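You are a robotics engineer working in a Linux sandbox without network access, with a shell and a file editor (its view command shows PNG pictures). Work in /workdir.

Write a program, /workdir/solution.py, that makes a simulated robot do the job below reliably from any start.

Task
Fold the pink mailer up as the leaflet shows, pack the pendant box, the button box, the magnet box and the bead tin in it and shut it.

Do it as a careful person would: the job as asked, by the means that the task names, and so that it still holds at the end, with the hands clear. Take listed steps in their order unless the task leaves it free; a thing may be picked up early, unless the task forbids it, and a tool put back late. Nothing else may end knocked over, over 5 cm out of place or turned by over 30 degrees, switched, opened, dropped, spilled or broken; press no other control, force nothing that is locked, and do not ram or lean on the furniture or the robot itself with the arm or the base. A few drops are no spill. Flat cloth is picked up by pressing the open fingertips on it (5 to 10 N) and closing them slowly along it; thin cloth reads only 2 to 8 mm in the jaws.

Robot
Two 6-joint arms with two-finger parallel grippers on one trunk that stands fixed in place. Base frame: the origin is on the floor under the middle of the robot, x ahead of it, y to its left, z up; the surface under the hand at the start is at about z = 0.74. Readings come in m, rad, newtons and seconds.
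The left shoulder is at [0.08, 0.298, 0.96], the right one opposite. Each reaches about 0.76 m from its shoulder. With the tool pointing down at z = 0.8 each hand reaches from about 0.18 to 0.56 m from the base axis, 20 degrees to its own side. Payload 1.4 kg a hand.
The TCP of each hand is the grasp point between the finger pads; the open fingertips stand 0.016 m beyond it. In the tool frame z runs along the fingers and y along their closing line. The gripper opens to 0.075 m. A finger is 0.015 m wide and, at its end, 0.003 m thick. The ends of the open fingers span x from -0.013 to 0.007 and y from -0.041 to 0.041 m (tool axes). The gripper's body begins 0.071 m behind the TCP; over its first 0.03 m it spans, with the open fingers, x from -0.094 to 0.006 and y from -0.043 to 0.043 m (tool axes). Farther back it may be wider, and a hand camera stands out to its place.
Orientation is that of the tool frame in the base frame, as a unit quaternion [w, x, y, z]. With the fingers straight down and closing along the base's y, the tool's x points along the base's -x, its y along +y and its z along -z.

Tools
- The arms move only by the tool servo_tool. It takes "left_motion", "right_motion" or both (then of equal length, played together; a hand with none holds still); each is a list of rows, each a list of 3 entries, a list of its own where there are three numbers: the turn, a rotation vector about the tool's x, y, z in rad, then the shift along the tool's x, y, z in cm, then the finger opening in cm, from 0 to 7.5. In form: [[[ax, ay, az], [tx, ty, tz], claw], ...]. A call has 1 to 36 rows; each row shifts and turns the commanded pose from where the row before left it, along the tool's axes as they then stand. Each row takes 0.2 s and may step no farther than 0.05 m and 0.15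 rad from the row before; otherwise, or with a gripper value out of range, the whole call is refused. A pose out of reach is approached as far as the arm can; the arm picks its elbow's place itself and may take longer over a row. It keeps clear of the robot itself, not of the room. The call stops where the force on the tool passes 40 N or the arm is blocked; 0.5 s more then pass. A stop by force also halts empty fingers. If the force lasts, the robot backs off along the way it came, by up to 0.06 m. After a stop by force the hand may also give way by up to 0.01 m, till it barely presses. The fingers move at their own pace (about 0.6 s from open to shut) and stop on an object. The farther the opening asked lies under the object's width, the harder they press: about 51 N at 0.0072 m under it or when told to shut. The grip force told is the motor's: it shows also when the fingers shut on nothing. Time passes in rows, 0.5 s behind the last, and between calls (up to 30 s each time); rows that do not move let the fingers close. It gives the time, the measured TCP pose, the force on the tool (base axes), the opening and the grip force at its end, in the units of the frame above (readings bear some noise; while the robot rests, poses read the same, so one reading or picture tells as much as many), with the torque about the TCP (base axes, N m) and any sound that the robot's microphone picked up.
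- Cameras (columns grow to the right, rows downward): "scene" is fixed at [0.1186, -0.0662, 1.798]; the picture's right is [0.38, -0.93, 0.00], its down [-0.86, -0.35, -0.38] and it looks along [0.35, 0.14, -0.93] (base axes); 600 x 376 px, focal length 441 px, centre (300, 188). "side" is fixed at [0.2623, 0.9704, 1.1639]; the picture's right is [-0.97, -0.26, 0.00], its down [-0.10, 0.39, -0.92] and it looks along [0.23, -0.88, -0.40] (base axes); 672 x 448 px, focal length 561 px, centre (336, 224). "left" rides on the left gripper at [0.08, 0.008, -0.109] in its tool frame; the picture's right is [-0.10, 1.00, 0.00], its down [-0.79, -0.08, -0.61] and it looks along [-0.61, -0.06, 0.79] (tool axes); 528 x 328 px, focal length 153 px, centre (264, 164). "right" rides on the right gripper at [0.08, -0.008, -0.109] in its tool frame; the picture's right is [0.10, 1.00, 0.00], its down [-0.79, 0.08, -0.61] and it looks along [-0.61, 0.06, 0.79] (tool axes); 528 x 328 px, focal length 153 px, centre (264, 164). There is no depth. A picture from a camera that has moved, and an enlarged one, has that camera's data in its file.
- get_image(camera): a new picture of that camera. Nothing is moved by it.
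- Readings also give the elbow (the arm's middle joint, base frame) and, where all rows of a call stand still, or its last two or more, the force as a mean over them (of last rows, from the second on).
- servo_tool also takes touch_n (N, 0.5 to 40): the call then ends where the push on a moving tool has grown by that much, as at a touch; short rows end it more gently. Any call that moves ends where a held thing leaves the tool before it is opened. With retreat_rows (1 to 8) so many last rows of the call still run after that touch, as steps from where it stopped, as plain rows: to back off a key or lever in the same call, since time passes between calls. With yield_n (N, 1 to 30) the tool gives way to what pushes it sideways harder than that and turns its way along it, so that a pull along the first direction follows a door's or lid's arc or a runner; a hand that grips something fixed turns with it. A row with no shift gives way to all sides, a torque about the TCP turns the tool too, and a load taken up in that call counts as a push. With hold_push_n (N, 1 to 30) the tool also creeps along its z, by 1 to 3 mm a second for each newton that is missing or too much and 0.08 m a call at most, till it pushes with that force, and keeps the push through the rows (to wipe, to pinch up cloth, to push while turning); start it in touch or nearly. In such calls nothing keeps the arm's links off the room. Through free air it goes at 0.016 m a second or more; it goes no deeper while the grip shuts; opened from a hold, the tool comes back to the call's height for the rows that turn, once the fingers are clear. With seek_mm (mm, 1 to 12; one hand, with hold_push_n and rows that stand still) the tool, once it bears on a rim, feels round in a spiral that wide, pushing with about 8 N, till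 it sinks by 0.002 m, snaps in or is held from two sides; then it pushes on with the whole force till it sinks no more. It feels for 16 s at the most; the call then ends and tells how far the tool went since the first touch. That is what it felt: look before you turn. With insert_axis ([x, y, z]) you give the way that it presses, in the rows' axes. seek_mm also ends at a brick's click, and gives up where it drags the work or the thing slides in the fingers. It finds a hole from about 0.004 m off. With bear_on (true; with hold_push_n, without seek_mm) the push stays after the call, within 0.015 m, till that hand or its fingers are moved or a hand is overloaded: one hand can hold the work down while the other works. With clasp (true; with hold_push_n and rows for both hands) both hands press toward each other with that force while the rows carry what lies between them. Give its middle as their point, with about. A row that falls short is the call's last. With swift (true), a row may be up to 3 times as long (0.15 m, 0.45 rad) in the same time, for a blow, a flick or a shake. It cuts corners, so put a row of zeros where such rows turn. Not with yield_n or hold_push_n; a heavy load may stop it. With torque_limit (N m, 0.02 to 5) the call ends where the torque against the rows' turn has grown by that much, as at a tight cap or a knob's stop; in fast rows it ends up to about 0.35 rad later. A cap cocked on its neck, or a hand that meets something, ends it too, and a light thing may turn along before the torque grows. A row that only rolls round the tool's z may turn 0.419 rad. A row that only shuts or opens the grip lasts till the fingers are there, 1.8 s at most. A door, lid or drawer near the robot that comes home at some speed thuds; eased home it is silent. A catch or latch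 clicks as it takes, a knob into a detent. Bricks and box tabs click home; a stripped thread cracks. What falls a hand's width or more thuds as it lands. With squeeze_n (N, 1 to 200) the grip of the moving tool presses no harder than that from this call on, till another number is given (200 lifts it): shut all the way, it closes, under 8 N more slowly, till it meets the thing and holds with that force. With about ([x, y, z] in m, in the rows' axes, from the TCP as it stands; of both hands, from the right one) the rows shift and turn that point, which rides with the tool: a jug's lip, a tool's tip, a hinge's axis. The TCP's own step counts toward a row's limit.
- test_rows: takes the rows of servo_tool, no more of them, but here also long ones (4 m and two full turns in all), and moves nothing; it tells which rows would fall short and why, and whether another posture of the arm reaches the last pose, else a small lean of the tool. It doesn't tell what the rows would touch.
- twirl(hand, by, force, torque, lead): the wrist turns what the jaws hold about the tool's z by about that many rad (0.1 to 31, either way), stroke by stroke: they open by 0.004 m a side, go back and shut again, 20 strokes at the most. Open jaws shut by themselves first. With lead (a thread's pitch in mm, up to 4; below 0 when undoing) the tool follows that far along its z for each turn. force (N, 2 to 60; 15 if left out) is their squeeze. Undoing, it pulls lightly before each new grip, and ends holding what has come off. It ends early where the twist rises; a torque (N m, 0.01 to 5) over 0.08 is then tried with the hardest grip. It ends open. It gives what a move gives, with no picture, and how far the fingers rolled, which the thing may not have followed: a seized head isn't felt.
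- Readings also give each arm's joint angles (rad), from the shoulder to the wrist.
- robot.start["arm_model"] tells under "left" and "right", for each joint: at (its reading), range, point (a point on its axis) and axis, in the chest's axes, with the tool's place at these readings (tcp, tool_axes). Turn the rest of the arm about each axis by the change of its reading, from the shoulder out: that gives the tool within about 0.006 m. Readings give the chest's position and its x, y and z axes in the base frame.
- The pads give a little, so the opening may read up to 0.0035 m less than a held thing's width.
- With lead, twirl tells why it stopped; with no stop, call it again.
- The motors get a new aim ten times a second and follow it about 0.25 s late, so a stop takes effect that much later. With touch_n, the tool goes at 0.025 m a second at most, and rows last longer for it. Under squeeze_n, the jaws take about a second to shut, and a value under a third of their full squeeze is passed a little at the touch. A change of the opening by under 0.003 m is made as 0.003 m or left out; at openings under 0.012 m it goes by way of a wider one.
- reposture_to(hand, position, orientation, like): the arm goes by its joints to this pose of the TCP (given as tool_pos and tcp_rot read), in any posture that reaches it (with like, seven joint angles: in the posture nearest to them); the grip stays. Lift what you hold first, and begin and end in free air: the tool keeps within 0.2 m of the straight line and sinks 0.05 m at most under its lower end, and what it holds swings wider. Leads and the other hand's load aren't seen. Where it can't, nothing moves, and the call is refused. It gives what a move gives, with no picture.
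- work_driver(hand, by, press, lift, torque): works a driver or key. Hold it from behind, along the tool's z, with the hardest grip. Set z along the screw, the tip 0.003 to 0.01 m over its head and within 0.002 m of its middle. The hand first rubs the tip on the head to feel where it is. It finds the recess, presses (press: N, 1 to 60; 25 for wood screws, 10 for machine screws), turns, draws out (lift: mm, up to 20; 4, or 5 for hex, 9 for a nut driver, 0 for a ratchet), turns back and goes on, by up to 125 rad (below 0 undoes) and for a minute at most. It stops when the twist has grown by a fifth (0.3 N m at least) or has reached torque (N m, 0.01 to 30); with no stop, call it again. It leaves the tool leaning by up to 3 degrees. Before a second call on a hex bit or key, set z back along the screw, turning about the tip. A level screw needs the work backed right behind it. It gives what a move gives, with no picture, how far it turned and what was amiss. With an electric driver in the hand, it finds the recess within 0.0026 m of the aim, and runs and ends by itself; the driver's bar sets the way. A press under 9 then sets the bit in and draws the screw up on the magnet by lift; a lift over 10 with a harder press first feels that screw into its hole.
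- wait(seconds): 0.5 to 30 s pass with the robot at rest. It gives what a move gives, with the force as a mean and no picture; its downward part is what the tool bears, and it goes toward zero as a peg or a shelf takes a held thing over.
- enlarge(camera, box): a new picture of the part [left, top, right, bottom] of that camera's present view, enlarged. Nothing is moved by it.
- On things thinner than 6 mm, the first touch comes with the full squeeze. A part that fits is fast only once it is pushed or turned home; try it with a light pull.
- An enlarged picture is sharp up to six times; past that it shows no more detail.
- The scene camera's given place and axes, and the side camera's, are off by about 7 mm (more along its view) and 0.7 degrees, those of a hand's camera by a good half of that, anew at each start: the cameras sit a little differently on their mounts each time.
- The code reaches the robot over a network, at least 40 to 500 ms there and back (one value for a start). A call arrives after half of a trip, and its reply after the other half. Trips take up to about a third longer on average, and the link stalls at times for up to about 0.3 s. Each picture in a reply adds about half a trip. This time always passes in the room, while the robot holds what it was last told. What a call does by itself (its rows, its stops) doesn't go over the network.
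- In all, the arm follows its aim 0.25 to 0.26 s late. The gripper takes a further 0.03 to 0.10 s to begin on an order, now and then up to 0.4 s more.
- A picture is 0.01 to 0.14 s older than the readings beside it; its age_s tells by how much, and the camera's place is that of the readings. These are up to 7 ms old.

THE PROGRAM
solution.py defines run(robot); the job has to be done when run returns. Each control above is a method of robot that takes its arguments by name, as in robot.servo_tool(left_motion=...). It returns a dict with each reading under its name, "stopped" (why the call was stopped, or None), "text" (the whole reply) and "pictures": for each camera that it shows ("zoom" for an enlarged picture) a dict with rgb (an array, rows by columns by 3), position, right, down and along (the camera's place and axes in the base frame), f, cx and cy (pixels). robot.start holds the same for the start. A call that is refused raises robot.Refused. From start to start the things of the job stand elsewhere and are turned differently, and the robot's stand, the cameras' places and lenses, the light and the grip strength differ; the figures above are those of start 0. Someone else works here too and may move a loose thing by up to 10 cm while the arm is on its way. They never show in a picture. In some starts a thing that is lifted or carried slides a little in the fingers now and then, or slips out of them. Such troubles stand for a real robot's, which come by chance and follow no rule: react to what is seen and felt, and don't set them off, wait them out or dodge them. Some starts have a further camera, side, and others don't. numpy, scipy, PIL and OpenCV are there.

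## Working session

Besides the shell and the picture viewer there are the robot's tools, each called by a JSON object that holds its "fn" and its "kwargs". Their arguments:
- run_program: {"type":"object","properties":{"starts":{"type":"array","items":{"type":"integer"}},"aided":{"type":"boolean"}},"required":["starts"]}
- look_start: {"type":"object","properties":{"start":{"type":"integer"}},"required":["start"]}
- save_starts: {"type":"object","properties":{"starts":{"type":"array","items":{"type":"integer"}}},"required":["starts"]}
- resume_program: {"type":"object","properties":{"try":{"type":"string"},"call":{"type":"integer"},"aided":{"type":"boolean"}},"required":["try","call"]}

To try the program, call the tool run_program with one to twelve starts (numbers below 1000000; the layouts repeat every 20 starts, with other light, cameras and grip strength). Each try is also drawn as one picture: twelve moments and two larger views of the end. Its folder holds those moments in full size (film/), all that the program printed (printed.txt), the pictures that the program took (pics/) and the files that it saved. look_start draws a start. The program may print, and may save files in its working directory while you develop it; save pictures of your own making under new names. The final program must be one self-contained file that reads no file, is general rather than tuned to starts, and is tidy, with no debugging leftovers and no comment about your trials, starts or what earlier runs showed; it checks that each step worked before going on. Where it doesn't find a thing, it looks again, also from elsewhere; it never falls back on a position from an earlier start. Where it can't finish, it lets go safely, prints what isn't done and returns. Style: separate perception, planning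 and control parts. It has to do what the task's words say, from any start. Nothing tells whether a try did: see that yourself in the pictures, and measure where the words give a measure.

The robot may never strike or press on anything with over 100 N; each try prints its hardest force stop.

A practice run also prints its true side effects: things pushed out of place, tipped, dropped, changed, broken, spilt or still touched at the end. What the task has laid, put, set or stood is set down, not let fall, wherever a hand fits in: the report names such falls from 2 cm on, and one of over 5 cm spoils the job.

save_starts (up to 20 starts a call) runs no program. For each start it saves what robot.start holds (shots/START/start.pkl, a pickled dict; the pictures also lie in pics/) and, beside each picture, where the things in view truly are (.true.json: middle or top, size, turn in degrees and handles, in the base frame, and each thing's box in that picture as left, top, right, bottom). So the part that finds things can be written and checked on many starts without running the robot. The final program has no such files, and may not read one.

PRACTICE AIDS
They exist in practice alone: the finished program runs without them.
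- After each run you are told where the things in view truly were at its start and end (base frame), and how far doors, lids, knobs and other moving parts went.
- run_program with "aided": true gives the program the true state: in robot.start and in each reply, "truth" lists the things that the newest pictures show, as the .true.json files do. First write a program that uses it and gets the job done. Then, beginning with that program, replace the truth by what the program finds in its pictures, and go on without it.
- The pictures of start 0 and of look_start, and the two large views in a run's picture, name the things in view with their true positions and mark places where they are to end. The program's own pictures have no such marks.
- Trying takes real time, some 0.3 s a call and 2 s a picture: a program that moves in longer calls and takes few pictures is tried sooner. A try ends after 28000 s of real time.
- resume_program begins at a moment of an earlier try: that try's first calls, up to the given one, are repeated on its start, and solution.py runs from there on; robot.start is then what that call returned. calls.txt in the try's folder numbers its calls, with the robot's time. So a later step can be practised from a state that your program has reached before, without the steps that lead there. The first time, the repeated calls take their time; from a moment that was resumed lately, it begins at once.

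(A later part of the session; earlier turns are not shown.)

{"fn": "run_program", "kwargs": {"starts": [49,56,47,46,45,50,19,18,39,61], "aided": true}}

```text
start 49: the program ran to its end; ended at 820 s after 552 calls; force stops 0; side effects: none; picture: runs/084_start49/film.png
truly, at the start (base frame, m): pink mailer middle [0.355, 0.094, 0.741], turned -88.0 degrees; pendant box middle [0.263, 0.366, 0.748], turned -143.0 degrees; pink mailer inside top [0.359, 0.095, 0.743], turned -88.0 degrees; button box middle [0.464, 0.319, 0.748], turned -152.0 degrees; magnet box middle [0.356, -0.23, 0.748], turned -170.0 degrees; bead tin middle [0.523, -0.25, 0.748], turned -69.0 degrees; pink mailer right front ear middle [0.27, -0.011, 0.741], turned to -0.0 degrees (shut 90.0, open 0.0); pink mailer right wall top middle [0.36, -0.069, 0.741], turned to 0.0 degrees (shut 90.0, open 0.0); pink mailer right outer wall middle [0.359, -0.027, 0.741], turned to -0.0 degrees (shut 90.0, open 0.0); pink mailer right inner wall middle [0.362, -0.11, 0.741], turned to 0.0 degrees (shut 90.0, open 0.0); pink mailer front wall middle [0.265, 0.092, 0.741], turned to -0.0 degrees (shut 90.0, open 0.0); pink mailer right back ear middle [0.447, -0.005, 0.741], turned to 0.0 degrees (shut 90.0, open 0.0); pink mailer left front ear middle [0.263, 0.194, 0.741], turned to -0.0 degrees (shut 90.0, open 0.0); pink mailer left outer wall middle [0.351, 0.216, 0.741], turned to -0.0 degrees (shut 90.0, open 0.0); pink mailer left wall top middle [0.349, 0.258, 0.741], turned to 0.0 degrees (shut 90.0, open 0.0); pink mailer back wall middle [0.445, 0.097, 0.741], turned to -0.0 degrees (shut 90.0, open 0.0)
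truly, at the end (base frame, m): pink mailer middle [0.409, 0.006, 0.741], turned -92.0 degrees; pendant box middle [0.41, 0.009, 0.751], turned 177.0 degrees; pink mailer inside top [0.413, 0.006, 0.743], turned -92.0 degrees; button box middle [0.405, 0.009, 0.766], turned 178.0 degrees; magnet box middle [0.405, 0.005, 0.782], turned 179.0 degrees; bead tin middle [0.402, 0.006, 0.797], turned -77.0 degrees; pink mailer right wall top middle [0.406, -0.074, 0.818], turned to 92.8 degrees (shut 90.0, open 0.0); pink mailer left wall top middle [0.412, 0.086, 0.819], turned to 89.6 degrees (shut 90.0, open 0.0); pink mailer right outer wall middle [0.406, -0.077, 0.78], turned to 89.7 degrees (shut 90.0, open 0.0); pink mailer right front ear middle [0.377, -0.073, 0.779], turned to 89.5 degrees (shut 90.0, open 0.0); pink mailer left front ear middle [0.383, 0.087, 0.779], turned to 90.0 degrees (shut 90.0, open 0.0); pink mailer left outer wall middle [0.413, 0.089, 0.78], turned to 89.7 degrees (shut 90.0, open 0.0); pink mailer right inner wall middle [0.406, -0.07, 0.781], turned to 86.6 degrees (shut 90.0, open 0.0); pink mailer right lid wing middle [0.409, -0.065, 0.788], turned to 92.9 degrees (shut 90.0, open 0.0); pink mailer left inner wall middle [0.412, 0.082, 0.781], turned to 89.9 degrees (shut 90.0, open 0.0); pink mailer right back ear middle [0.434, -0.075, 0.778], turned to 89.5 degrees (shut 90.0, open 0.0)
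truly, parts that move: pink mailer right front ear turns from 90 (shut) to 0 (open) degrees: -0 at the start, -45.8 to 166.4 on the way, 89.5 at the end; pink mailer right wall top turns from 90 (shut) to 0 (open) degrees: 0 at the start, -0.9 to 94.9 on the way, 92.8 at the end; pink mailer right outer wall turns from 90 (shut) to 0 (open) degrees: -0 at the start, -0.5 to 90.4 on the way, 89.7 at the end; pink mailer right inner wall turns from 90 (shut) to 0 (open) degrees: 0 at the start, 0 to 137.1 on the way, 86.6 at the end; pink mailer front wall turns from 90 (shut) to 0 (open) degrees: -0 at the start, -0 to 153.3 on the way, 89.3 at the end; pink mailer right back ear turns from 90 (shut) to 0 (open) degrees: 0 at the start, -52.6 to 162.9 on the way, 89.5 at the end; pink mailer left front ear turns from 90 (shut) to 0 (open) degrees: -0 at the start, -45.9 to 164 on the way, 90 at the end; pink mailer left outer wall turns from 90 (shut) to 0 (open) degrees: -0 at the start, -0.1 to 90.4 on the way, 89.7 at the end

start 56: the program ran to its end; ended at 800 s after 561 calls; force stops 0; side effects: none; picture: runs/084_start56/film.png
truly, at the start (base frame, m): pink mailer middle [0.384, 0.004, 0.741], turned -94.0 degrees; pendant box middle [0.564, 0.199, 0.748], turned 64.0 degrees; pink mailer inside top [0.388, 0.003, 0.743], turned -94.0 degrees; button box middle [0.535, 0.317, 0.748], turned 130.0 degrees; magnet box middle [0.49, -0.245, 0.748], turned 169.0 degrees; bead tin middle [0.35, -0.351, 0.748], turned 58.0 degrees; pink mailer right inner wall middle [0.371, -0.201, 0.741], turned to 0.0 degrees (shut 90.0, open 0.0); pink mailer right wall top middle [0.374, -0.16, 0.741], turned to 0.0 degrees (shut 90.0, open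 0.0); pink mailer right outer wall middle [0.376, -0.118, 0.741], turned to -0.0 degrees (shut 90.0, open 0.0); pink mailer right back ear middle [0.466, -0.104, 0.741], turned to 0.0 degrees (shut 90.0, open 0.0); pink mailer right front ear middle [0.289, -0.094, 0.741], turned to -0.0 degrees (shut 90.0, open 0.0); pink mailer right lid wing middle [0.554, -0.107, 0.741], turned to 0.0 degrees (shut 90.0, open 0.0); pink mailer back wall middle [0.474, -0.002, 0.741], turned to -0.0 degrees (shut 90.0, open 0.0); pink mailer front wall middle [0.294, 0.009, 0.741], turned to -0.0 degrees (shut 90.0, open 0.0); pink mailer lid middle [0.562, -0.007, 0.741], turned to -0.0 degrees (shut 90.0, open 0.0); pink mailer left inner wall middle [0.396, 0.208, 0.741], turned to 0.0 degrees (shut 90.0, open 0.0)
truly, at the end (base frame, m): pink mailer middle [0.402, -0.004, 0.741], turned -91.0 degrees; pendant box middle [0.398, -0.002, 0.751], turned -1.0 degrees; pink mailer inside top [0.406, -0.004, 0.743], turned -91.0 degrees; button box middle [0.398, -0.003, 0.766], turned 179.0 degrees; magnet box middle [0.398, -0.007, 0.782], turned 178.0 degrees; bead tin middle [0.396, -0.005, 0.797], turned 65.0 degrees; pink mailer left wall top middle [0.404, 0.076, 0.819], turned to 90.0 degrees (shut 90.0, open 0.0); pink mailer right wall top middle [0.4, -0.084, 0.818], turned to 92.1 degrees (shut 90.0, open 0.0); pink mailer left front ear middle [0.375, 0.076, 0.779], turned to 89.9 degrees (shut 90.0, open 0.0); pink mailer right front ear middle [0.371, -0.084, 0.779], turned to 89.5 degrees (shut 90.0, open 0.0); pink mailer left outer wall middle [0.404, 0.079, 0.78], turned to 89.7 degrees (shut 90.0, open 0.0); pink mailer right outer wall middle [0.4, -0.088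, 0.78], turned to 89.7 degrees (shut 90.0, open 0.0); pink mailer left inner wall middle [0.404, 0.072, 0.781], turned to 89.5 degrees (shut 90.0, open 0.0); pink mailer right inner wall middle [0.4, -0.08, 0.781], turned to 87.4 degrees (shut 90.0, open 0.0); pink mailer right lid wing middle [0.403, -0.074, 0.788], turned to 93.4 degrees (shut 90.0, open 0.0); pink mailer left lid wing middle [0.407, 0.065, 0.788], turned to 96.3 degrees (shut 90.0, open 0.0)
truly, parts that move: pink mailer right inner wall turns from 90 (shut) to 0 (open) degrees: 0 at the start, 0 to 136.4 on the way, 87.4 at the end; pink mailer right wall top turns from 90 (shut) to 0 (open) degrees: 0 at the start, -0.1 to 95 on the way, 92.1 at the end; pink mailer right outer wall turns from 90 (shut) to 0 (open) degrees: -0 at the start, -0.5 to 90.4 on the way, 89.7 at the end; pink mailer right back ear turns from 90 (shut) to 0 (open) degrees: 0 at the start, -55.3 to 155.7 on the way, 89.5 at the end; pink mailer right front ear turns from 90 (shut) to 0 (open) degrees: -0 at the start, -31.1 to 167 on the way, 89.5 at the end; pink mailer right lid wing turns from 90 (shut) to 0 (open) degrees: 0 at the start, -0.8 to 162.2 on the way, 93.4 at the end; pink mailer back wall turns from 90 (shut) to 0 (open) degrees: -0 at the start, -0.5 to 155.7 on the way, 89.4 at the end; pink mailer front wall turns from 90 (shut) to 0 (open) degrees: -0 at the start, -0 to 149.4 on the way, 89.3 at the end

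start 47: the program ran to its end; ended at 1112 s after 616 calls; force stops 1, the hardest at 44 N; side effects: none; picture: runs/084_start47/film.png
truly, at the start (base frame, m): pink mailer middle [0.403, 0.099, 0.741], turned -94.0 degrees; pendant box middle [0.417, 0.489, 0.748], turned 4.0 degrees; pink mailer inside top [0.407, 0.099, 0.743], turned -94.0 degrees; button box middle [0.31, 0.318, 0.748], turned 43.0 degrees; magnet box middle [0.502, -0.24, 0.748], turned -103.0 degrees; bead tin middle [0.289, -0.089, 0.748], turned -152.0 degrees; pink mailer left front ear middle [0.321, 0.207, 0.741], turned to -0.0 degrees (shut 90.0, open 0.0); pink mailer left wall top middle [0.414, 0.262, 0.741], turned to 0.0 degrees (shut 90.0, open 0.0); pink mailer left inner wall middle [0.416, 0.303, 0.741], turned to 0.0 degrees (shut 90.0, open 0.0); pink mailer left outer wall middle [0.411, 0.221, 0.741], turned to -0.0 degrees (shut 90.0, open 0.0); pink mailer front wall middle [0.313, 0.105, 0.741], turned to -0.0 degrees (shut 90.0, open 0.0); pink mailer left back ear middle [0.498, 0.196, 0.741], turned to 0.0 degrees (shut 90.0, open 0.0); pink mailer back wall middle [0.493, 0.093, 0.741], turned to -0.0 degrees (shut 90.0, open 0.0); pink mailer left lid wing middle [0.586, 0.187, 0.741], turned to 0.0 degrees (shut 90.0, open 0.0); pink mailer right front ear middle [0.308, 0.002, 0.741], turned to -0.0 degrees (shut 90.0, open 0.0); pink mailer right outer wall middle [0.395, -0.023, 0.741], turned to -0.0 degrees (shut 90.0, open 0.0)
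truly, at the end (base frame, m): pink mailer middle [0.402, 0.002, 0.741], turned -89.0 degrees; pendant box middle [0.401, 0.008, 0.751], turned 0.0 degrees; pink mailer inside top [0.406, 0.002, 0.743], turned -89.0 degrees; button box middle [0.398, 0.012, 0.766], turned 0.0 degrees; magnet box middle [0.393, 0.009, 0.782], turned -90.0 degrees; bead tin middle [0.396, 0.003, 0.797], turned -176.0 degrees; pink mailer left wall top middle [0.401, 0.082, 0.819], turned to 87.2 degrees (shut 90.0, open 0.0); pink mailer right wall top middle [0.403, -0.079, 0.818], turned to 92.2 degrees (shut 90.0, open 0.0); pink mailer left front ear middle [0.372, 0.081, 0.779], turned to 90.0 degrees (shut 90.0, open 0.0); pink mailer left outer wall middle [0.401, 0.085, 0.78], turned to 89.7 degrees (shut 90.0, open 0.0); pink mailer right front ear middle [0.374, -0.079, 0.779], turned to 89.5 degrees (shut 90.0, open 0.0); pink mailer right outer wall middle [0.403, -0.082, 0.78], turned to 89.7 degrees (shut 90.0, open 0.0); pink mailer left inner wall middle [0.401, 0.078, 0.781], turned to 92.2 degrees (shut 90.0, open 0.0); pink mailer right inner wall middle [0.403, -0.075, 0.781], turned to 87.3 degrees (shut 90.0, open 0.0); pink mailer left lid wing middle [0.404, 0.071, 0.788], turned to 95.7 degrees (shut 90.0, open 0.0); pink mailer right lid wing middle [0.406, -0.069, 0.788], turned to 92.7 degrees (shut 90.0, open 0.0)
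truly, parts that move: pink mailer left front ear turns from 90 (shut) to 0 (open) degrees: -0 at the start, -38.5 to 167.3 on the way, 90 at the end; pink mailer left wall top turns from 90 (shut) to 0 (open) degrees: 0 at the start, -0.4 to 94.3 on the way, 87.2 at the end; pink mailer left inner wall turns from 90 (shut) to 0 (open) degrees: 0 at the start, 0 to 138.4 on the way, 92.2 at the end; pink mailer left outer wall turns from 90 (shut) to 0 (open) degrees: -0 at the start, -1.3 to 90.4 on the way, 89.7 at the end; pink mailer front wall turns from 90 (shut) to 0 (open) degrees: -0 at the start, -0 to 151.2 on the way, 89.3 at the end; pink mailer left back ear turns from 90 (shut) to 0 (open) degrees: 0 at the start, -57.7 to 158.1 on the way, 90 at the end; pink mailer back wall turns from 90 (shut) to 0 (open) degrees: -0 at the start, -0.5 to 156.2 on the way, 89.4 at the end; pink mailer left lid wing turns from 90 (shut) to 0 (open) degrees: 0 at the start, 0 to 164.3 on the way, 95.7 at the end
Drawing back: a move was stopped: stopped in row 3 (right hand): the force on the tool passed its limit at 44 N (the readings are from after the stop); the commanded pose is now the measured one

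start 46: the program ran to its end; ended at 1091 s after 580 calls; force stops 3, the hardest at 44 N; side effects: none; picture: runs/084_start46/film.png
truly, at the start (base frame, m): pink mailer middle [0.338, -0.009, 0.741], turned -88.0 degrees; pendant box middle [0.331, 0.31, 0.748], turned -82.0 degrees; pink mailer inside top [0.342, -0.008, 0.743], turned -88.0 degrees; button box middle [0.439, 0.269, 0.748], turned 50.0 degrees; magnet box middle [0.295, -0.321, 0.748], turned 90.0 degrees; bead tin middle [0.217, -0.218, 0.748], turned -86.0 degrees; pink mailer left outer wall middle [0.332, 0.113, 0.741], turned to -0.0 degrees (shut 90.0, open 0.0); pink mailer left wall top middle [0.33, 0.155, 0.741], turned to 0.0 degrees (shut 90.0, open 0.0); pink mailer left front ear middle [0.245, 0.09, 0.741], turned to -0.0 degrees (shut 90.0, open 0.0); pink mailer left inner wall middle [0.329, 0.196, 0.741], turned to 0.0 degrees (shut 90.0, open 0.0); pink mailer left back ear middle [0.422, 0.098, 0.741], turned to 0.0 degrees (shut 90.0, open 0.0); pink mailer front wall middle [0.248, -0.013, 0.741], turned to -0.0 degrees (shut 90.0, open 0.0); pink mailer right outer wall middle [0.343, -0.13, 0.741], turned to -0.0 degrees (shut 90.0, open 0.0); pink mailer right wall top middle [0.345, -0.172, 0.741], turned to 0.0 degrees (shut 90.0, open 0.0); pink mailer right front ear middle [0.254, -0.115, 0.741], turned to -0.0 degrees (shut 90.0, open 0.0); pink mailer back wall middle [0.428, -0.005, 0.741], turned to -0.0 degrees (shut 90.0, open 0.0)
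truly, at the end (base frame, m): pink mailer middle [0.405, 0.007, 0.741], turned -88.0 degrees; pendant box middle [0.403, 0.01, 0.751], turned -88.0 degrees; pink mailer inside top [0.409, 0.007, 0.743], turned -88.0 degrees; button box middle [0.401, 0.009, 0.766], turned 3.0 degrees; magnet box middle [0.403, 0.003, 0.782], turned 92.0 degrees; bead tin middle [0.403, 0.004, 0.797], turned -79.0 degrees; pink mailer left wall top middle [0.402, 0.087, 0.818], turned to 91.0 degrees (shut 90.0, open 0.0); pink mailer right wall top middle [0.409, -0.073, 0.818], turned to 92.1 degrees (shut 90.0, open 0.0); pink mailer left front ear middle [0.373, 0.086, 0.779], turned to 90.0 degrees (shut 90.0, open 0.0); pink mailer left outer wall middle [0.402, 0.091, 0.78], turned to 89.7 degrees (shut 90.0, open 0.0); pink mailer left inner wall middle [0.403, 0.083, 0.781], turned to 88.4 degrees (shut 90.0, open 0.0); pink mailer left lid wing middle [0.406, 0.077, 0.788], turned to 95.1 degrees (shut 90.0, open 0.0); pink mailer right front ear middle [0.38, -0.074, 0.779], turned to 89.5 degrees (shut 90.0, open 0.0); pink mailer right outer wall middle [0.409, -0.076, 0.78], turned to 89.7 degrees (shut 90.0, open 0.0); pink mailer left back ear middle [0.43, 0.088, 0.778], turned to 90.0 degrees (shut 90.0, open 0.0); pink mailer right inner wall middle [0.408, -0.069, 0.781], turned to 87.4 degrees (shut 90.0, open 0.0)
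truly, parts that move: pink mailer left outer wall turns from 90 (shut) to 0 (open) degrees: -0 at the start, -0.1 to 90.4 on the way, 89.7 at the end; pink mailer left wall top turns from 90 (shut) to 0 (open) degrees: 0 at the start, 0 to 99 on the way, 91 at the end; pink mailer left front ear turns from 90 (shut) to 0 (open) degrees: -0 at the start, -66.5 to 166.2 on the way, 90 at the end; pink mailer left inner wall turns from 90 (shut) to 0 (open) degrees: 0 at the start, 0 to 109.6 on the way, 88.4 at the end; pink mailer left back ear turns from 90 (shut) to 0 (open) degrees: 0 at the start, -53.4 to 158.6 on the way, 90 at the end; pink mailer front wall turns from 90 (shut) to 0 (open) degrees: -0 at the start, -0 to 159.3 on the way, 89.3 at the end; pink mailer right outer wall turns from 90 (shut) to 0 (open) degrees: -0 at the start, -0.2 to 90.4 on the way, 89.7 at the end; pink mailer right wall top turns from 90 (shut) to 0 (open) degrees: 0 at the start, 0 to 94.9 on the way, 92.1 at the end

start 45: the program ran to its end; ended at 891 s after 565 calls; force stops 1, the hardest at 44 N; side effects: none; picture: runs/084_start45/film.png
truly, at the start (base frame, m): pink mailer middle [0.423, -0.032, 0.741], turned -96.0 degrees; pendant box middle [0.632, 0.16, 0.748], turned -98.0 degrees; pink mailer inside top [0.427, -0.032, 0.743], turned -96.0 degrees; button box middle [0.475, 0.319, 0.748], turned -107.0 degrees; magnet box middle [0.453, -0.412, 0.748], turned -133.0 degrees; bead tin middle [0.314, -0.251, 0.748], turned 121.0 degrees; pink mailer right inner wall middle [0.399, -0.235, 0.741], turned to 0.0 degrees (shut 90.0, open 0.0); pink mailer right wall top middle [0.404, -0.194, 0.741], turned to 0.0 degrees (shut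 90.0, open 0.0); pink mailer right outer wall middle [0.409, -0.153, 0.741], turned to -0.0 degrees (shut 90.0, open 0.0); pink mailer left front ear middle [0.346, 0.081, 0.741], turned to -0.0 degrees (shut 90.0, open 0.0); pink mailer right front ear middle [0.323, -0.124, 0.741], turned to -0.0 degrees (shut 90.0, open 0.0); pink mailer right back ear middle [0.499, -0.144, 0.741], turned to 0.0 degrees (shut 90.0, open 0.0); pink mailer left outer wall middle [0.436, 0.09, 0.741], turned to -0.0 degrees (shut 90.0, open 0.0); pink mailer front wall middle [0.334, -0.021, 0.741], turned to -0.0 degrees (shut 90.0, open 0.0); pink mailer left wall top middle [0.441, 0.131, 0.741], turned to 0.0 degrees (shut 90.0, open 0.0); pink mailer left inner wall middle [0.446, 0.172, 0.741], turned to 0.0 degrees (shut 90.0, open 0.0)
truly, at the end (base frame, m): pink mailer middle [0.411, 0.008, 0.741], turned -91.0 degrees; pendant box middle [0.409, 0.01, 0.751], turned -86.0 degrees; pink mailer inside top [0.415, 0.008, 0.743], turned -91.0 degrees; button box middle [0.411, 0.011, 0.766], turned -91.0 degrees; magnet box middle [0.408, 0.012, 0.782], turned -90.0 degrees; bead tin middle [0.407, 0.013, 0.797], turned 111.0 degrees; pink mailer right wall top middle [0.41, -0.072, 0.818], turned to 93.1 degrees (shut 90.0, open 0.0); pink mailer left wall top middle [0.413, 0.088, 0.819], turned to 87.2 degrees (shut 90.0, open 0.0); pink mailer left front ear middle [0.384, 0.089, 0.779], turned to 89.5 degrees (shut 90.0, open 0.0); pink mailer right front ear middle [0.381, -0.072, 0.779], turned to 89.5 degrees (shut 90.0, open 0.0); pink mailer right outer wall middle [0.41, -0.076, 0.78], turned to 89.7 degrees (shut 90.0, open 0.0); pink mailer left outer wall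 middle [0.413, 0.091, 0.78], turned to 89.7 degrees (shut 90.0, open 0.0); pink mailer left inner wall middle [0.413, 0.084, 0.781], turned to 92.2 degrees (shut 90.0, open 0.0); pink mailer right inner wall middle [0.41, -0.068, 0.781], turned to 86.3 degrees (shut 90.0, open 0.0); pink mailer right lid wing middle [0.413, -0.062, 0.788], turned to 94.3 degrees (shut 90.0, open 0.0); pink mailer left lid wing middle [0.415, 0.078, 0.788], turned to 94.5 degrees (shut 90.0, open 0.0)
truly, parts that move: pink mailer right inner wall turns from 90 (shut) to 0 (open) degrees: 0 at the start, 0 to 137 on the way, 86.3 at the end; pink mailer right wall top turns from 90 (shut) to 0 (open) degrees: 0 at the start, -3.5 to 94.9 on the way, 93.1 at the end; pink mailer right outer wall turns from 90 (shut) to 0 (open) degrees: -0 at the start, -0.6 to 90.4 on the way, 89.7 at the end; pink mailer left front ear turns from 90 (shut) to 0 (open) degrees: -0 at the start, -39.4 to 162.7 on the way, 89.5 at the end; pink mailer right front ear turns from 90 (shut) to 0 (open) degrees: -0 at the start, -39.3 to 167 on the way, 89.5 at the end; pink mailer right back ear turns from 90 (shut) to 0 (open) degrees: 0 at the start, -59.4 to 158.4 on the way, 89.5 at the end; pink mailer left outer wall turns from 90 (shut) to 0 (open) degrees: -0 at the start, -0.1 to 90.4 on the way, 89.7 at the end; pink mailer front wall turns from 90 (shut) to 0 (open) degrees: -0 at the start, -0 to 151.5 on the way, 89.3 at the end
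Drawing back: a move was stopped: stopped in row 3 (right hand): the force on the tool passed its limit at 44 N (the readings are from after the stop); the commanded pose is now the measured one

start 50: the program ran to its end; ended at 1055 s after 610 calls; force stops 0; side effects: none; picture: runs/084_start50/film.png
truly, at the start (base frame, m): pink mailer middle [0.457, -0.012, 0.741], turned -69.0 degrees; pendant box middle [0.394, 0.28, 0.748], turned -52.0 degrees; pink mailer inside top [0.461, -0.011, 0.743], turned -69.0 degrees; button box middle [0.541, 0.277, 0.748], turned -139.0 degrees; magnet box middle [0.673, -0.22, 0.748], turned -70.0 degrees; bead tin middle [0.489, -0.35, 0.748], turned -11.0 degrees; pink mailer front wall middle [0.373, -0.044, 0.741], turned to -0.0 degrees (shut 90.0, open 0.0); pink mailer right front ear middle [0.411, -0.14, 0.741], turned to -0.0 degrees (shut 90.0, open 0.0); pink mailer left front ear middle [0.338, 0.053, 0.741], turned to -0.0 degrees (shut 90.0, open 0.0); pink mailer right outer wall middle [0.5, -0.126, 0.741], turned to -0.0 degrees (shut 90.0, open 0.0); pink mailer left wall top middle [0.399, 0.141, 0.741], turned to 0.0 degrees (shut 90.0, open 0.0); pink mailer right wall top middle [0.515, -0.166, 0.741], turned to 0.0 degrees (shut 90.0, open 0.0); pink mailer left inner wall middle [0.385, 0.179, 0.741], turned to 0.0 degrees (shut 90.0, open 0.0); pink mailer left outer wall middle [0.414, 0.102, 0.741], turned to -0.0 degrees (shut 90.0, open 0.0); pink mailer right inner wall middle [0.53, -0.204, 0.741], turned to 0.0 degrees (shut 90.0, open 0.0); pink mailer right back ear middle [0.576, -0.077, 0.741], turned to 0.0 degrees (shut 90.0, open 0.0)
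truly, at the end (base frame, m): pink mailer middle [0.395, 0.001, 0.741], turned -91.0 degrees; pendant box middle [0.385, 0.003, 0.751], turned -2.0 degrees; pink mailer inside top [0.399, 0.001, 0.743], turned -91.0 degrees; button box middle [0.392, 0.005, 0.766], turned 180.0 degrees; magnet box middle [0.39, 0.0, 0.782], turned -91.0 degrees; bead tin middle [0.388, -0.001, 0.797], turned 14.0 degrees; pink mailer left wall top middle [0.396, 0.082, 0.818], turned to 91.2 degrees (shut 90.0, open 0.0); pink mailer right wall top middle [0.393, -0.079, 0.818], turned to 91.7 degrees (shut 90.0, open 0.0); pink mailer left front ear middle [0.367, 0.082, 0.779], turned to 90.0 degrees (shut 90.0, open 0.0); pink mailer left outer wall middle [0.397, 0.085, 0.78], turned to 89.7 degrees (shut 90.0, open 0.0); pink mailer right front ear middle [0.364, -0.078, 0.779], turned to 89.5 degrees (shut 90.0, open 0.0); pink mailer right outer wall middle [0.393, -0.082, 0.78], turned to 89.7 degrees (shut 90.0, open 0.0); pink mailer left inner wall middle [0.396, 0.078, 0.781], turned to 88.3 degrees (shut 90.0, open 0.0); pink mailer left lid wing middle [0.399, 0.072, 0.788], turned to 93.6 degrees (shut 90.0, open 0.0); pink mailer right inner wall middle [0.393, -0.075, 0.781], turned to 87.8 degrees (shut 90.0, open 0.0); pink mailer right lid wing middle [0.396, -0.069, 0.788], turned to 93.2 degrees (shut 90.0, open 0.0)
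truly, parts that move: pink mailer front wall turns from 90 (shut) to 0 (open) degrees: -0 at the start, -0.2 to 149.5 on the way, 89.3 at the end; pink mailer right front ear turns from 90 (shut) to 0 (open) degrees: -0 at the start, -31.7 to 167.2 on the way, 89.5 at the end; pink mailer left front ear turns from 90 (shut) to 0 (open) degrees: -0 at the start, -31.4 to 167.7 on the way, 90 at the end; pink mailer right outer wall turns from 90 (shut) to 0 (open) degrees: -0 at the start, -0.6 to 90.4 on the way, 89.7 at the end; pink mailer left wall top turns from 90 (shut) to 0 (open) degrees: 0 at the start, -1 to 95 on the way, 91.2 at the end; pink mailer right wall top turns from 90 (shut) to 0 (open) degrees: 0 at the start, -1.4 to 92.6 on the way, 91.7 at the end; pink mailer left inner wall turns from 90 (shut) to 0 (open) degrees: 0 at the start, 0 to 137.5 on the way, 88.3 at the end; pink mailer left outer wall turns from 90 (shut) to 0 (open) degrees: -0 at the start, -1.7 to 90.4 on the way, 89.7 at the end

start 19: the program ran to its end; ended at 1020 s after 581 calls; force stops 0; side effects: none; picture: runs/084_start19/film.png
truly, at the start (base frame, m): pink mailer middle [0.479, 0.053, 0.741], turned 123.0 degrees; pendant box middle [0.289, 0.254, 0.748], turned 78.0 degrees; pink mailer inside top [0.476, 0.051, 0.743], turned 123.0 degrees; button box middle [0.438, 0.367, 0.748], turned 40.0 degrees; magnet box middle [0.379, -0.226, 0.748], turned -54.0 degrees; bead tin middle [0.279, -0.307, 0.748], turned -95.0 degrees; pink mailer tuck flap middle [0.258, -0.09, 0.741], turned to -0.0 degrees (shut 90.0, open 0.0); pink mailer left lid wing middle [0.385, -0.128, 0.741], turned to 0.0 degrees (shut 90.0, open 0.0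); pink mailer lid middle [0.329, -0.044, 0.741], turned to -0.0 degrees (shut 90.0, open 0.0); pink mailer left back ear middle [0.461, -0.081, 0.741], turned to 0.0 degrees (shut 90.0, open 0.0); pink mailer back wall middle [0.403, 0.004, 0.741], turned to -0.0 degrees (shut 90.0, open 0.0); pink mailer right lid wing middle [0.276, 0.041, 0.741], turned to 0.0 degrees (shut 90.0, open 0.0); pink mailer right back ear middle [0.349, 0.091, 0.741], turned to 0.0 degrees (shut 90.0, open 0.0); pink mailer right inner wall middle [0.368, 0.225, 0.741], turned to 0.0 degrees (shut 90.0, open 0.0); pink mailer right wall top middle [0.39, 0.19, 0.741], turned to 0.0 degrees (shut 90.0, open 0.0); pink mailer right outer wall middle [0.413, 0.155, 0.741], turned to -0.0 degrees (shut 90.0, open 0.0)
truly, at the end (base frame, m): pink mailer middle [0.407, -0.004, 0.741], turned -91.0 degrees; pendant box middle [0.406, -0.007, 0.751], turned 89.0 degrees; pink mailer inside top [0.411, -0.004, 0.743], turned -91.0 degrees; button box middle [0.403, -0.003, 0.766], turned -1.0 degrees; magnet box middle [0.407, -0.005, 0.782], turned -91.0 degrees; bead tin middle [0.404, -0.005, 0.797], turned -97.0 degrees; pink mailer left wall top middle [0.408, 0.076, 0.818], turned to 91.4 degrees (shut 90.0, open 0.0); pink mailer right wall top middle [0.406, -0.084, 0.818], turned to 92.9 degrees (shut 90.0, open 0.0); pink mailer left front ear middle [0.379, 0.077, 0.779], turned to 90.0 degrees (shut 90.0, open 0.0); pink mailer left outer wall middle [0.408, 0.08, 0.78], turned to 89.7 degrees (shut 90.0, open 0.0); pink mailer right front ear middle [0.377, -0.083, 0.779], turned to 89.5 degrees (shut 90.0, open 0.0); pink mailer right outer wall middle [0.406, -0.087, 0.78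], turned to 89.7 degrees (shut 90.0, open 0.0); pink mailer left inner wall middle [0.408, 0.073, 0.781], turned to 88.1 degrees (shut 90.0, open 0.0); pink mailer left lid wing middle [0.411, 0.065, 0.788], turned to 95.5 degrees (shut 90.0, open 0.0); pink mailer right inner wall middle [0.406, -0.08, 0.781], turned to 86.6 degrees (shut 90.0, open 0.0); pink mailer right lid wing middle [0.409, -0.073, 0.788], turned to 95.2 degrees (shut 90.0, open 0.0)
truly, parts that move: pink mailer tuck flap turns from 90 (shut) to 0 (open) degrees: -0 at the start, -1.5 to 114.2 on the way, 88.2 at the end; pink mailer left lid wing turns from 90 (shut) to 0 (open) degrees: 0 at the start, 0 to 164.7 on the way, 95.5 at the end; pink mailer lid turns from 90 (shut) to 0 (open) degrees: -0 at the start, -10.5 to 91.5 on the way, 91.5 at the end; pink mailer left back ear turns from 90 (shut) to 0 (open) degrees: 0 at the start, -59.3 to 160.9 on the way, 90 at the end; pink mailer back wall turns from 90 (shut) to 0 (open) degrees: -0 at the start, -0.6 to 156.7 on the way, 89.4 at the end; pink mailer right lid wing turns from 90 (shut) to 0 (open) degrees: 0 at the start, -1.3 to 163.6 on the way, 95.2 at the end; pink mailer right back ear turns from 90 (shut) to 0 (open) degrees: 0 at the start, -59.3 to 158.3 on the way, 89.5 at the end; pink mailer right inner wall turns from 90 (shut) to 0 (open) degrees: 0 at the start, -0.1 to 137.7 on the way, 86.6 at the end

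start 18: the program ran to its end; ended at 1022 s after 622 calls; force stops 2, the hardest at 44 N; side effects: none; picture: runs/084_start18/film.png
truly, at the start (base frame, m): pink mailer middle [0.432, 0.127, 0.741], turned -76.0 degrees; pendant box middle [0.351, 0.499, 0.748], turned 153.0 degrees; pink mailer inside top [0.435, 0.128, 0.743], turned -76.0 degrees; button box middle [0.63, 0.367, 0.748], turned 38.0 degrees; magnet box middle [0.322, -0.225, 0.748], turned 149.0 degrees; bead tin middle [0.361, -0.076, 0.748], turned 33.0 degrees; pink mailer right front ear middle [0.371, 0.006, 0.741], turned to -0.0 degrees (shut 90.0, open 0.0); pink mailer front wall middle [0.345, 0.105, 0.741], turned to -0.0 degrees (shut 90.0, open 0.0); pink mailer left front ear middle [0.32, 0.205, 0.741], turned to -0.0 degrees (shut 90.0, open 0.0); pink mailer right outer wall middle [0.462, 0.009, 0.741], turned to -0.0 degrees (shut 90.0, open 0.0); pink mailer right wall top middle [0.472, -0.031, 0.741], turned to 0.0 degrees (shut 90.0, open 0.0); pink mailer left inner wall middle [0.381, 0.326, 0.741], turned to 0.0 degrees (shut 90.0, open 0.0); pink mailer left wall top middle [0.391, 0.286, 0.741], turned to 0.0 degrees (shut 90.0, open 0.0); pink mailer left outer wall middle [0.401, 0.246, 0.741], turned to -0.0 degrees (shut 90.0, open 0.0); pink mailer right inner wall middle [0.482, -0.071, 0.741], turned to 0.0 degrees (shut 90.0, open 0.0); pink mailer left back ear middle [0.492, 0.249, 0.741], turned to 0.0 degrees (shut 90.0, open 0.0)
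truly, at the end (base frame, m): pink mailer middle [0.405, 0.006, 0.741], turned -93.0 degrees; pendant box middle [0.398, 0.01, 0.751], turned 177.0 degrees; pink mailer inside top [0.409, 0.006, 0.743], turned -93.0 degrees; button box middle [0.401, 0.009, 0.766], turned -3.0 degrees; magnet box middle [0.4, 0.004, 0.782], turned 87.0 degrees; bead tin middle [0.396, 0.003, 0.797], turned -11.0 degrees; pink mailer right wall top middle [0.4, -0.074, 0.819], turned to 90.1 degrees (shut 90.0, open 0.0); pink mailer left wall top middle [0.409, 0.086, 0.819], turned to 83.2 degrees (shut 90.0, open 0.0); pink mailer left front ear middle [0.38, 0.087, 0.779], turned to 90.0 degrees (shut 90.0, open 0.0); pink mailer right outer wall middle [0.4, -0.077, 0.78], turned to 89.7 degrees (shut 90.0, open 0.0); pink mailer right front ear middle [0.371, -0.072, 0.779], turned to 89.5 degrees (shut 90.0, open 0.0); pink mailer left outer wall middle [0.409, 0.09, 0.78], turned to 89.7 degrees (shut 90.0, open 0.0); pink mailer right inner wall middle [0.401, -0.07, 0.781], turned to 89.4 degrees (shut 90.0, open 0.0); pink mailer right lid wing middle [0.404, -0.065, 0.788], turned to 92.3 degrees (shut 90.0, open 0.0); pink mailer left inner wall middle [0.408, 0.082, 0.782], turned to 96.2 degrees (shut 90.0, open 0.0); pink mailer right back ear middle [0.428, -0.075, 0.778], turned to 89.5 degrees (shut 90.0, open 0.0)
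truly, parts that move: pink mailer right front ear turns from 90 (shut) to 0 (open) degrees: -0 at the start, -43.8 to 166.7 on the way, 89.5 at the end; pink mailer front wall turns from 90 (shut) to 0 (open) degrees: -0 at the start, -0 to 152.6 on the way, 89.3 at the end; pink mailer left front ear turns from 90 (shut) to 0 (open) degrees: -0 at the start, -43.9 to 166.7 on the way, 90 at the end; pink mailer right outer wall turns from 90 (shut) to 0 (open) degrees: -0 at the start, -0.6 to 90.4 on the way, 89.7 at the end; pink mailer right wall top turns from 90 (shut) to 0 (open) degrees: 0 at the start, -3.1 to 92.9 on the way, 90.1 at the end; pink mailer left inner wall turns from 90 (shut) to 0 (open) degrees: 0 at the start, 0 to 138.1 on the way, 96.2 at the end; pink mailer left wall top turns from 90 (shut) to 0 (open) degrees: 0 at the start, -0.4 to 94.6 on the way, 83.2 at the end; pink mailer left outer wall turns from 90 (shut) to 0 (open) degrees: -0 at the start, -2.7 to 90.4 on the way, 89.7 at the end
Drawing back: a move was stopped: stopped in row 3 (right hand): the force on the tool passed its limit at 43 N (the readings are from after the stop); the commanded pose is now the measured one
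Drawing back: a move was stopped: stopped in row 3 (right hand): the force on the tool passed its limit at 44 N (the readings are from after the stop); the commanded pose is now the measured one

start 39: the program ran to its end; ended at 968 s after 646 calls; force stops 3, the hardest at 44 N; side effects: none; picture: runs/084_start39/film.png
truly, at the start (base frame, m): pink mailer middle [0.479, 0.053, 0.741], turned 123.0 degrees; pendant box middle [0.289, 0.254, 0.748], turned 78.0 degrees; pink mailer inside top [0.476, 0.051, 0.743], turned 123.0 degrees; button box middle [0.438, 0.367, 0.748], turned 40.0 degrees; magnet box middle [0.379, -0.226, 0.748], turned -54.0 degrees; bead tin middle [0.279, -0.307, 0.748], turned -95.0 degrees; pink mailer right wall top middle [0.39, 0.19, 0.741], turned to 0.0 degrees (shut 90.0, open 0.0); pink mailer right inner wall middle [0.368, 0.225, 0.741], turned to 0.0 degrees (shut 90.0, open 0.0); pink mailer right outer wall middle [0.413, 0.155, 0.741], turned to -0.0 degrees (shut 90.0, open 0.0); pink mailer right back ear middle [0.349, 0.091, 0.741], turned to 0.0 degrees (shut 90.0, open 0.0); pink mailer tuck flap middle [0.258, -0.09, 0.741], turned to -0.0 degrees (shut 90.0, open 0.0); pink mailer right front ear middle [0.497, 0.187, 0.741], turned to -0.0 degrees (shut 90.0, open 0.0); pink mailer lid middle [0.329, -0.044, 0.741], turned to -0.0 degrees (shut 90.0, open 0.0); pink mailer right lid wing middle [0.276, 0.041, 0.741], turned to 0.0 degrees (shut 90.0, open 0.0); pink mailer back wall middle [0.403, 0.004, 0.741], turned to -0.0 degrees (shut 90.0, open 0.0); pink mailer left lid wing middle [0.385, -0.128, 0.741], turned to 0.0 degrees (shut 90.0, open 0.0)
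truly, at the end (base frame, m): pink mailer middle [0.414, 0.0, 0.741], turned -91.0 degrees; pendant box middle [0.412, 0.005, 0.751], turned 89.0 degrees; pink mailer inside top [0.418, 0.0, 0.743], turned -91.0 degrees; button box middle [0.412, 0.005, 0.766], turned -1.0 degrees; magnet box middle [0.413, 0.002, 0.782], turned -91.0 degrees; bead tin middle [0.412, 0.004, 0.797], turned -94.0 degrees; pink mailer left wall top middle [0.415, 0.08, 0.818], turned to 91.1 degrees (shut 90.0, open 0.0); pink mailer right wall top middle [0.413, -0.08, 0.818], turned to 92.9 degrees (shut 90.0, open 0.0); pink mailer left front ear middle [0.386, 0.081, 0.779], turned to 89.5 degrees (shut 90.0, open 0.0); pink mailer left outer wall middle [0.415, 0.084, 0.78], turned to 89.7 degrees (shut 90.0, open 0.0); pink mailer right front ear middle [0.384, -0.08, 0.779], turned to 89.5 degrees (shut 90.0, open 0.0); pink mailer right outer wall middle [0.413, -0.083, 0.78], turned to 89.7 degrees (shut 90.0, open 0.0); pink mailer left inner wall middle [0.415, 0.077, 0.781], turned to 88.4 degrees (shut 90.0, open 0.0); pink mailer left lid wing middle [0.417, 0.07, 0.788], turned to 93.6 degrees (shut 90.0, open 0.0); pink mailer right inner wall middle [0.413, -0.076, 0.781], turned to 86.6 degrees (shut 90.0, open 0.0); pink mailer right lid wing middle [0.416, -0.069, 0.788], turned to 95.6 degrees (shut 90.0, open 0.0)
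truly, parts that move: pink mailer right wall top turns from 90 (shut) to 0 (open) degrees: 0 at the start, -3.4 to 94.4 on the way, 92.9 at the end; pink mailer right inner wall turns from 90 (shut) to 0 (open) degrees: 0 at the start, -0.1 to 137.4 on the way, 86.6 at the end; pink mailer right outer wall turns from 90 (shut) to 0 (open) degrees: -0 at the start, -0.4 to 90.4 on the way, 89.7 at the end; pink mailer right back ear turns from 90 (shut) to 0 (open) degrees: 0 at the start, -55.2 to 160.5 on the way, 89.5 at the end; pink mailer tuck flap turns from 90 (shut) to 0 (open) degrees: -0 at the start, -0 to 114.2 on the way, 88.2 at the end; pink mailer right front ear turns from 90 (shut) to 0 (open) degrees: -0 at the start, -36.4 to 166.4 on the way, 89.5 at the end; pink mailer lid turns from 90 (shut) to 0 (open) degrees: -0 at the start, -9.4 to 91.5 on the way, 91.5 at the end; pink mailer right lid wing turns from 90 (shut) to 0 (open) degrees: 0 at the start, -1.3 to 165.1 on the way, 95.6 at the end
Drawing back: a move was stopped: stopped in row 3 (right hand): the force on the tool passed its limit at 44 N (the readings are from after the stop); the commanded pose is now the measured one
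Drawing back: a move was stopped: stopped in row 2 (right hand): the force on the tool passed its limit at 44 N (the readings are from after the stop); the commanded pose is now the measured one

start 61: the program ran to its end; ended at 956 s after 564 calls; force stops 1, the hardest at 44 N; side effects: none; picture: runs/084_start61/film.png
truly, at the start (base frame, m): pink mailer middle [0.315, 0.096, 0.741], turned -98.0 degrees; pendant box middle [0.278, 0.519, 0.748], turned 160.0 degrees; pink mailer inside top [0.319, 0.096, 0.743], turned -98.0 degrees; button box middle [0.452, 0.287, 0.748], turned -60.0 degrees; magnet box middle [0.39, -0.192, 0.748], turned -57.0 degrees; bead tin middle [0.259, -0.237, 0.748], turned 36.0 degrees; pink mailer right wall top middle [0.293, -0.066, 0.741], turned to 0.0 degrees (shut 90.0, open 0.0); pink mailer right outer wall middle [0.298, -0.024, 0.741], turned to -0.0 degrees (shut 90.0, open 0.0); pink mailer left wall top middle [0.338, 0.259, 0.741], turned to 0.0 degrees (shut 90.0, open 0.0); pink mailer right inner wall middle [0.287, -0.106, 0.741], turned to 0.0 degrees (shut 90.0, open 0.0); pink mailer left inner wall middle [0.344, 0.299, 0.741], turned to 0.0 degrees (shut 90.0, open 0.0); pink mailer left outer wall middle [0.332, 0.217, 0.741], turned to -0.0 degrees (shut 90.0, open 0.0); pink mailer right front ear middle [0.213, 0.007, 0.741], turned to -0.0 degrees (shut 90.0, open 0.0); pink mailer left front ear middle [0.242, 0.21, 0.741], turned to -0.0 degrees (shut 90.0, open 0.0); pink mailer right back ear middle [0.389, -0.018, 0.741], turned to 0.0 degrees (shut 90.0, open 0.0); pink mailer left back ear middle [0.417, 0.186, 0.741], turned to 0.0 degrees (shut 90.0, open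 0.0)
truly, at the end (base frame, m): pink mailer middle [0.411, 0.002, 0.741], turned -90.0 degrees; pendant box middle [0.408, 0.006, 0.751], turned 180.0 degrees; pink mailer inside top [0.415, 0.002, 0.743], turned -90.0 degrees; button box middle [0.407, 0.005, 0.766], turned 0.0 degrees; magnet box middle [0.406, 0.001, 0.782], turned -90.0 degrees; bead tin middle [0.405, 0.001, 0.797], turned 19.0 degrees; pink mailer left wall top middle [0.411, 0.082, 0.819], turned to 87.4 degrees (shut 90.0, open 0.0); pink mailer right wall top middle [0.411, -0.078, 0.818], turned to 92.7 degrees (shut 90.0, open 0.0); pink mailer left front ear middle [0.382, 0.082, 0.779], turned to 90.0 degrees (shut 90.0, open 0.0); pink mailer right front ear middle [0.382, -0.078, 0.779], turned to 89.5 degrees (shut 90.0, open 0.0); pink mailer left outer wall middle [0.411, 0.086, 0.78], turned to 89.7 degrees (shut 90.0, open 0.0); pink mailer right outer wall middle [0.411, -0.081, 0.78], turned to 89.7 degrees (shut 90.0, open 0.0); pink mailer left inner wall middle [0.411, 0.079, 0.781], turned to 92.0 degrees (shut 90.0, open 0.0); pink mailer right inner wall middle [0.411, -0.074, 0.781], turned to 86.8 degrees (shut 90.0, open 0.0); pink mailer left lid wing middle [0.413, 0.072, 0.788], turned to 94.8 degrees (shut 90.0, open 0.0); pink mailer right lid wing middle [0.414, -0.068, 0.788], turned to 93.4 degrees (shut 90.0, open 0.0)
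truly, parts that move: pink mailer right wall top turns from 90 (shut) to 0 (open) degrees: 0 at the start, -3.5 to 95 on the way, 92.7 at the end; pink mailer right outer wall turns from 90 (shut) to 0 (open) degrees: -0 at the start, -0.5 to 90.5 on the way, 89.7 at the end; pink mailer left wall top turns from 90 (shut) to 0 (open) degrees: 0 at the start, -0.1 to 94.8 on the way, 87.4 at the end; pink mailer right inner wall turns from 90 (shut) to 0 (open) degrees: 0 at the start, 0 to 137.1 on the way, 86.8 at the end; pink mailer left inner wall turns from 90 (shut) to 0 (open) degrees: 0 at the start, 0 to 136.4 on the way, 92 at the end; pink mailer left outer wall turns from 90 (shut) to 0 (open) degrees: -0 at the start, -1.9 to 90.4 on the way, 89.7 at the end; pink mailer right front ear turns from 90 (shut) to 0 (open) degrees: -0 at the start, -46.6 to 168.3 on the way, 89.5 at the end; pink mailer left front ear turns from 90 (shut) to 0 (open) degrees: -0 at the start, -46.6 to 166.8 on the way, 90 at the end
Drawing back: a move was stopped: stopped in row 3 (right hand): the force on the tool passed its limit at 44 N (the readings are from after the stop); the commanded pose is now the measured one
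```

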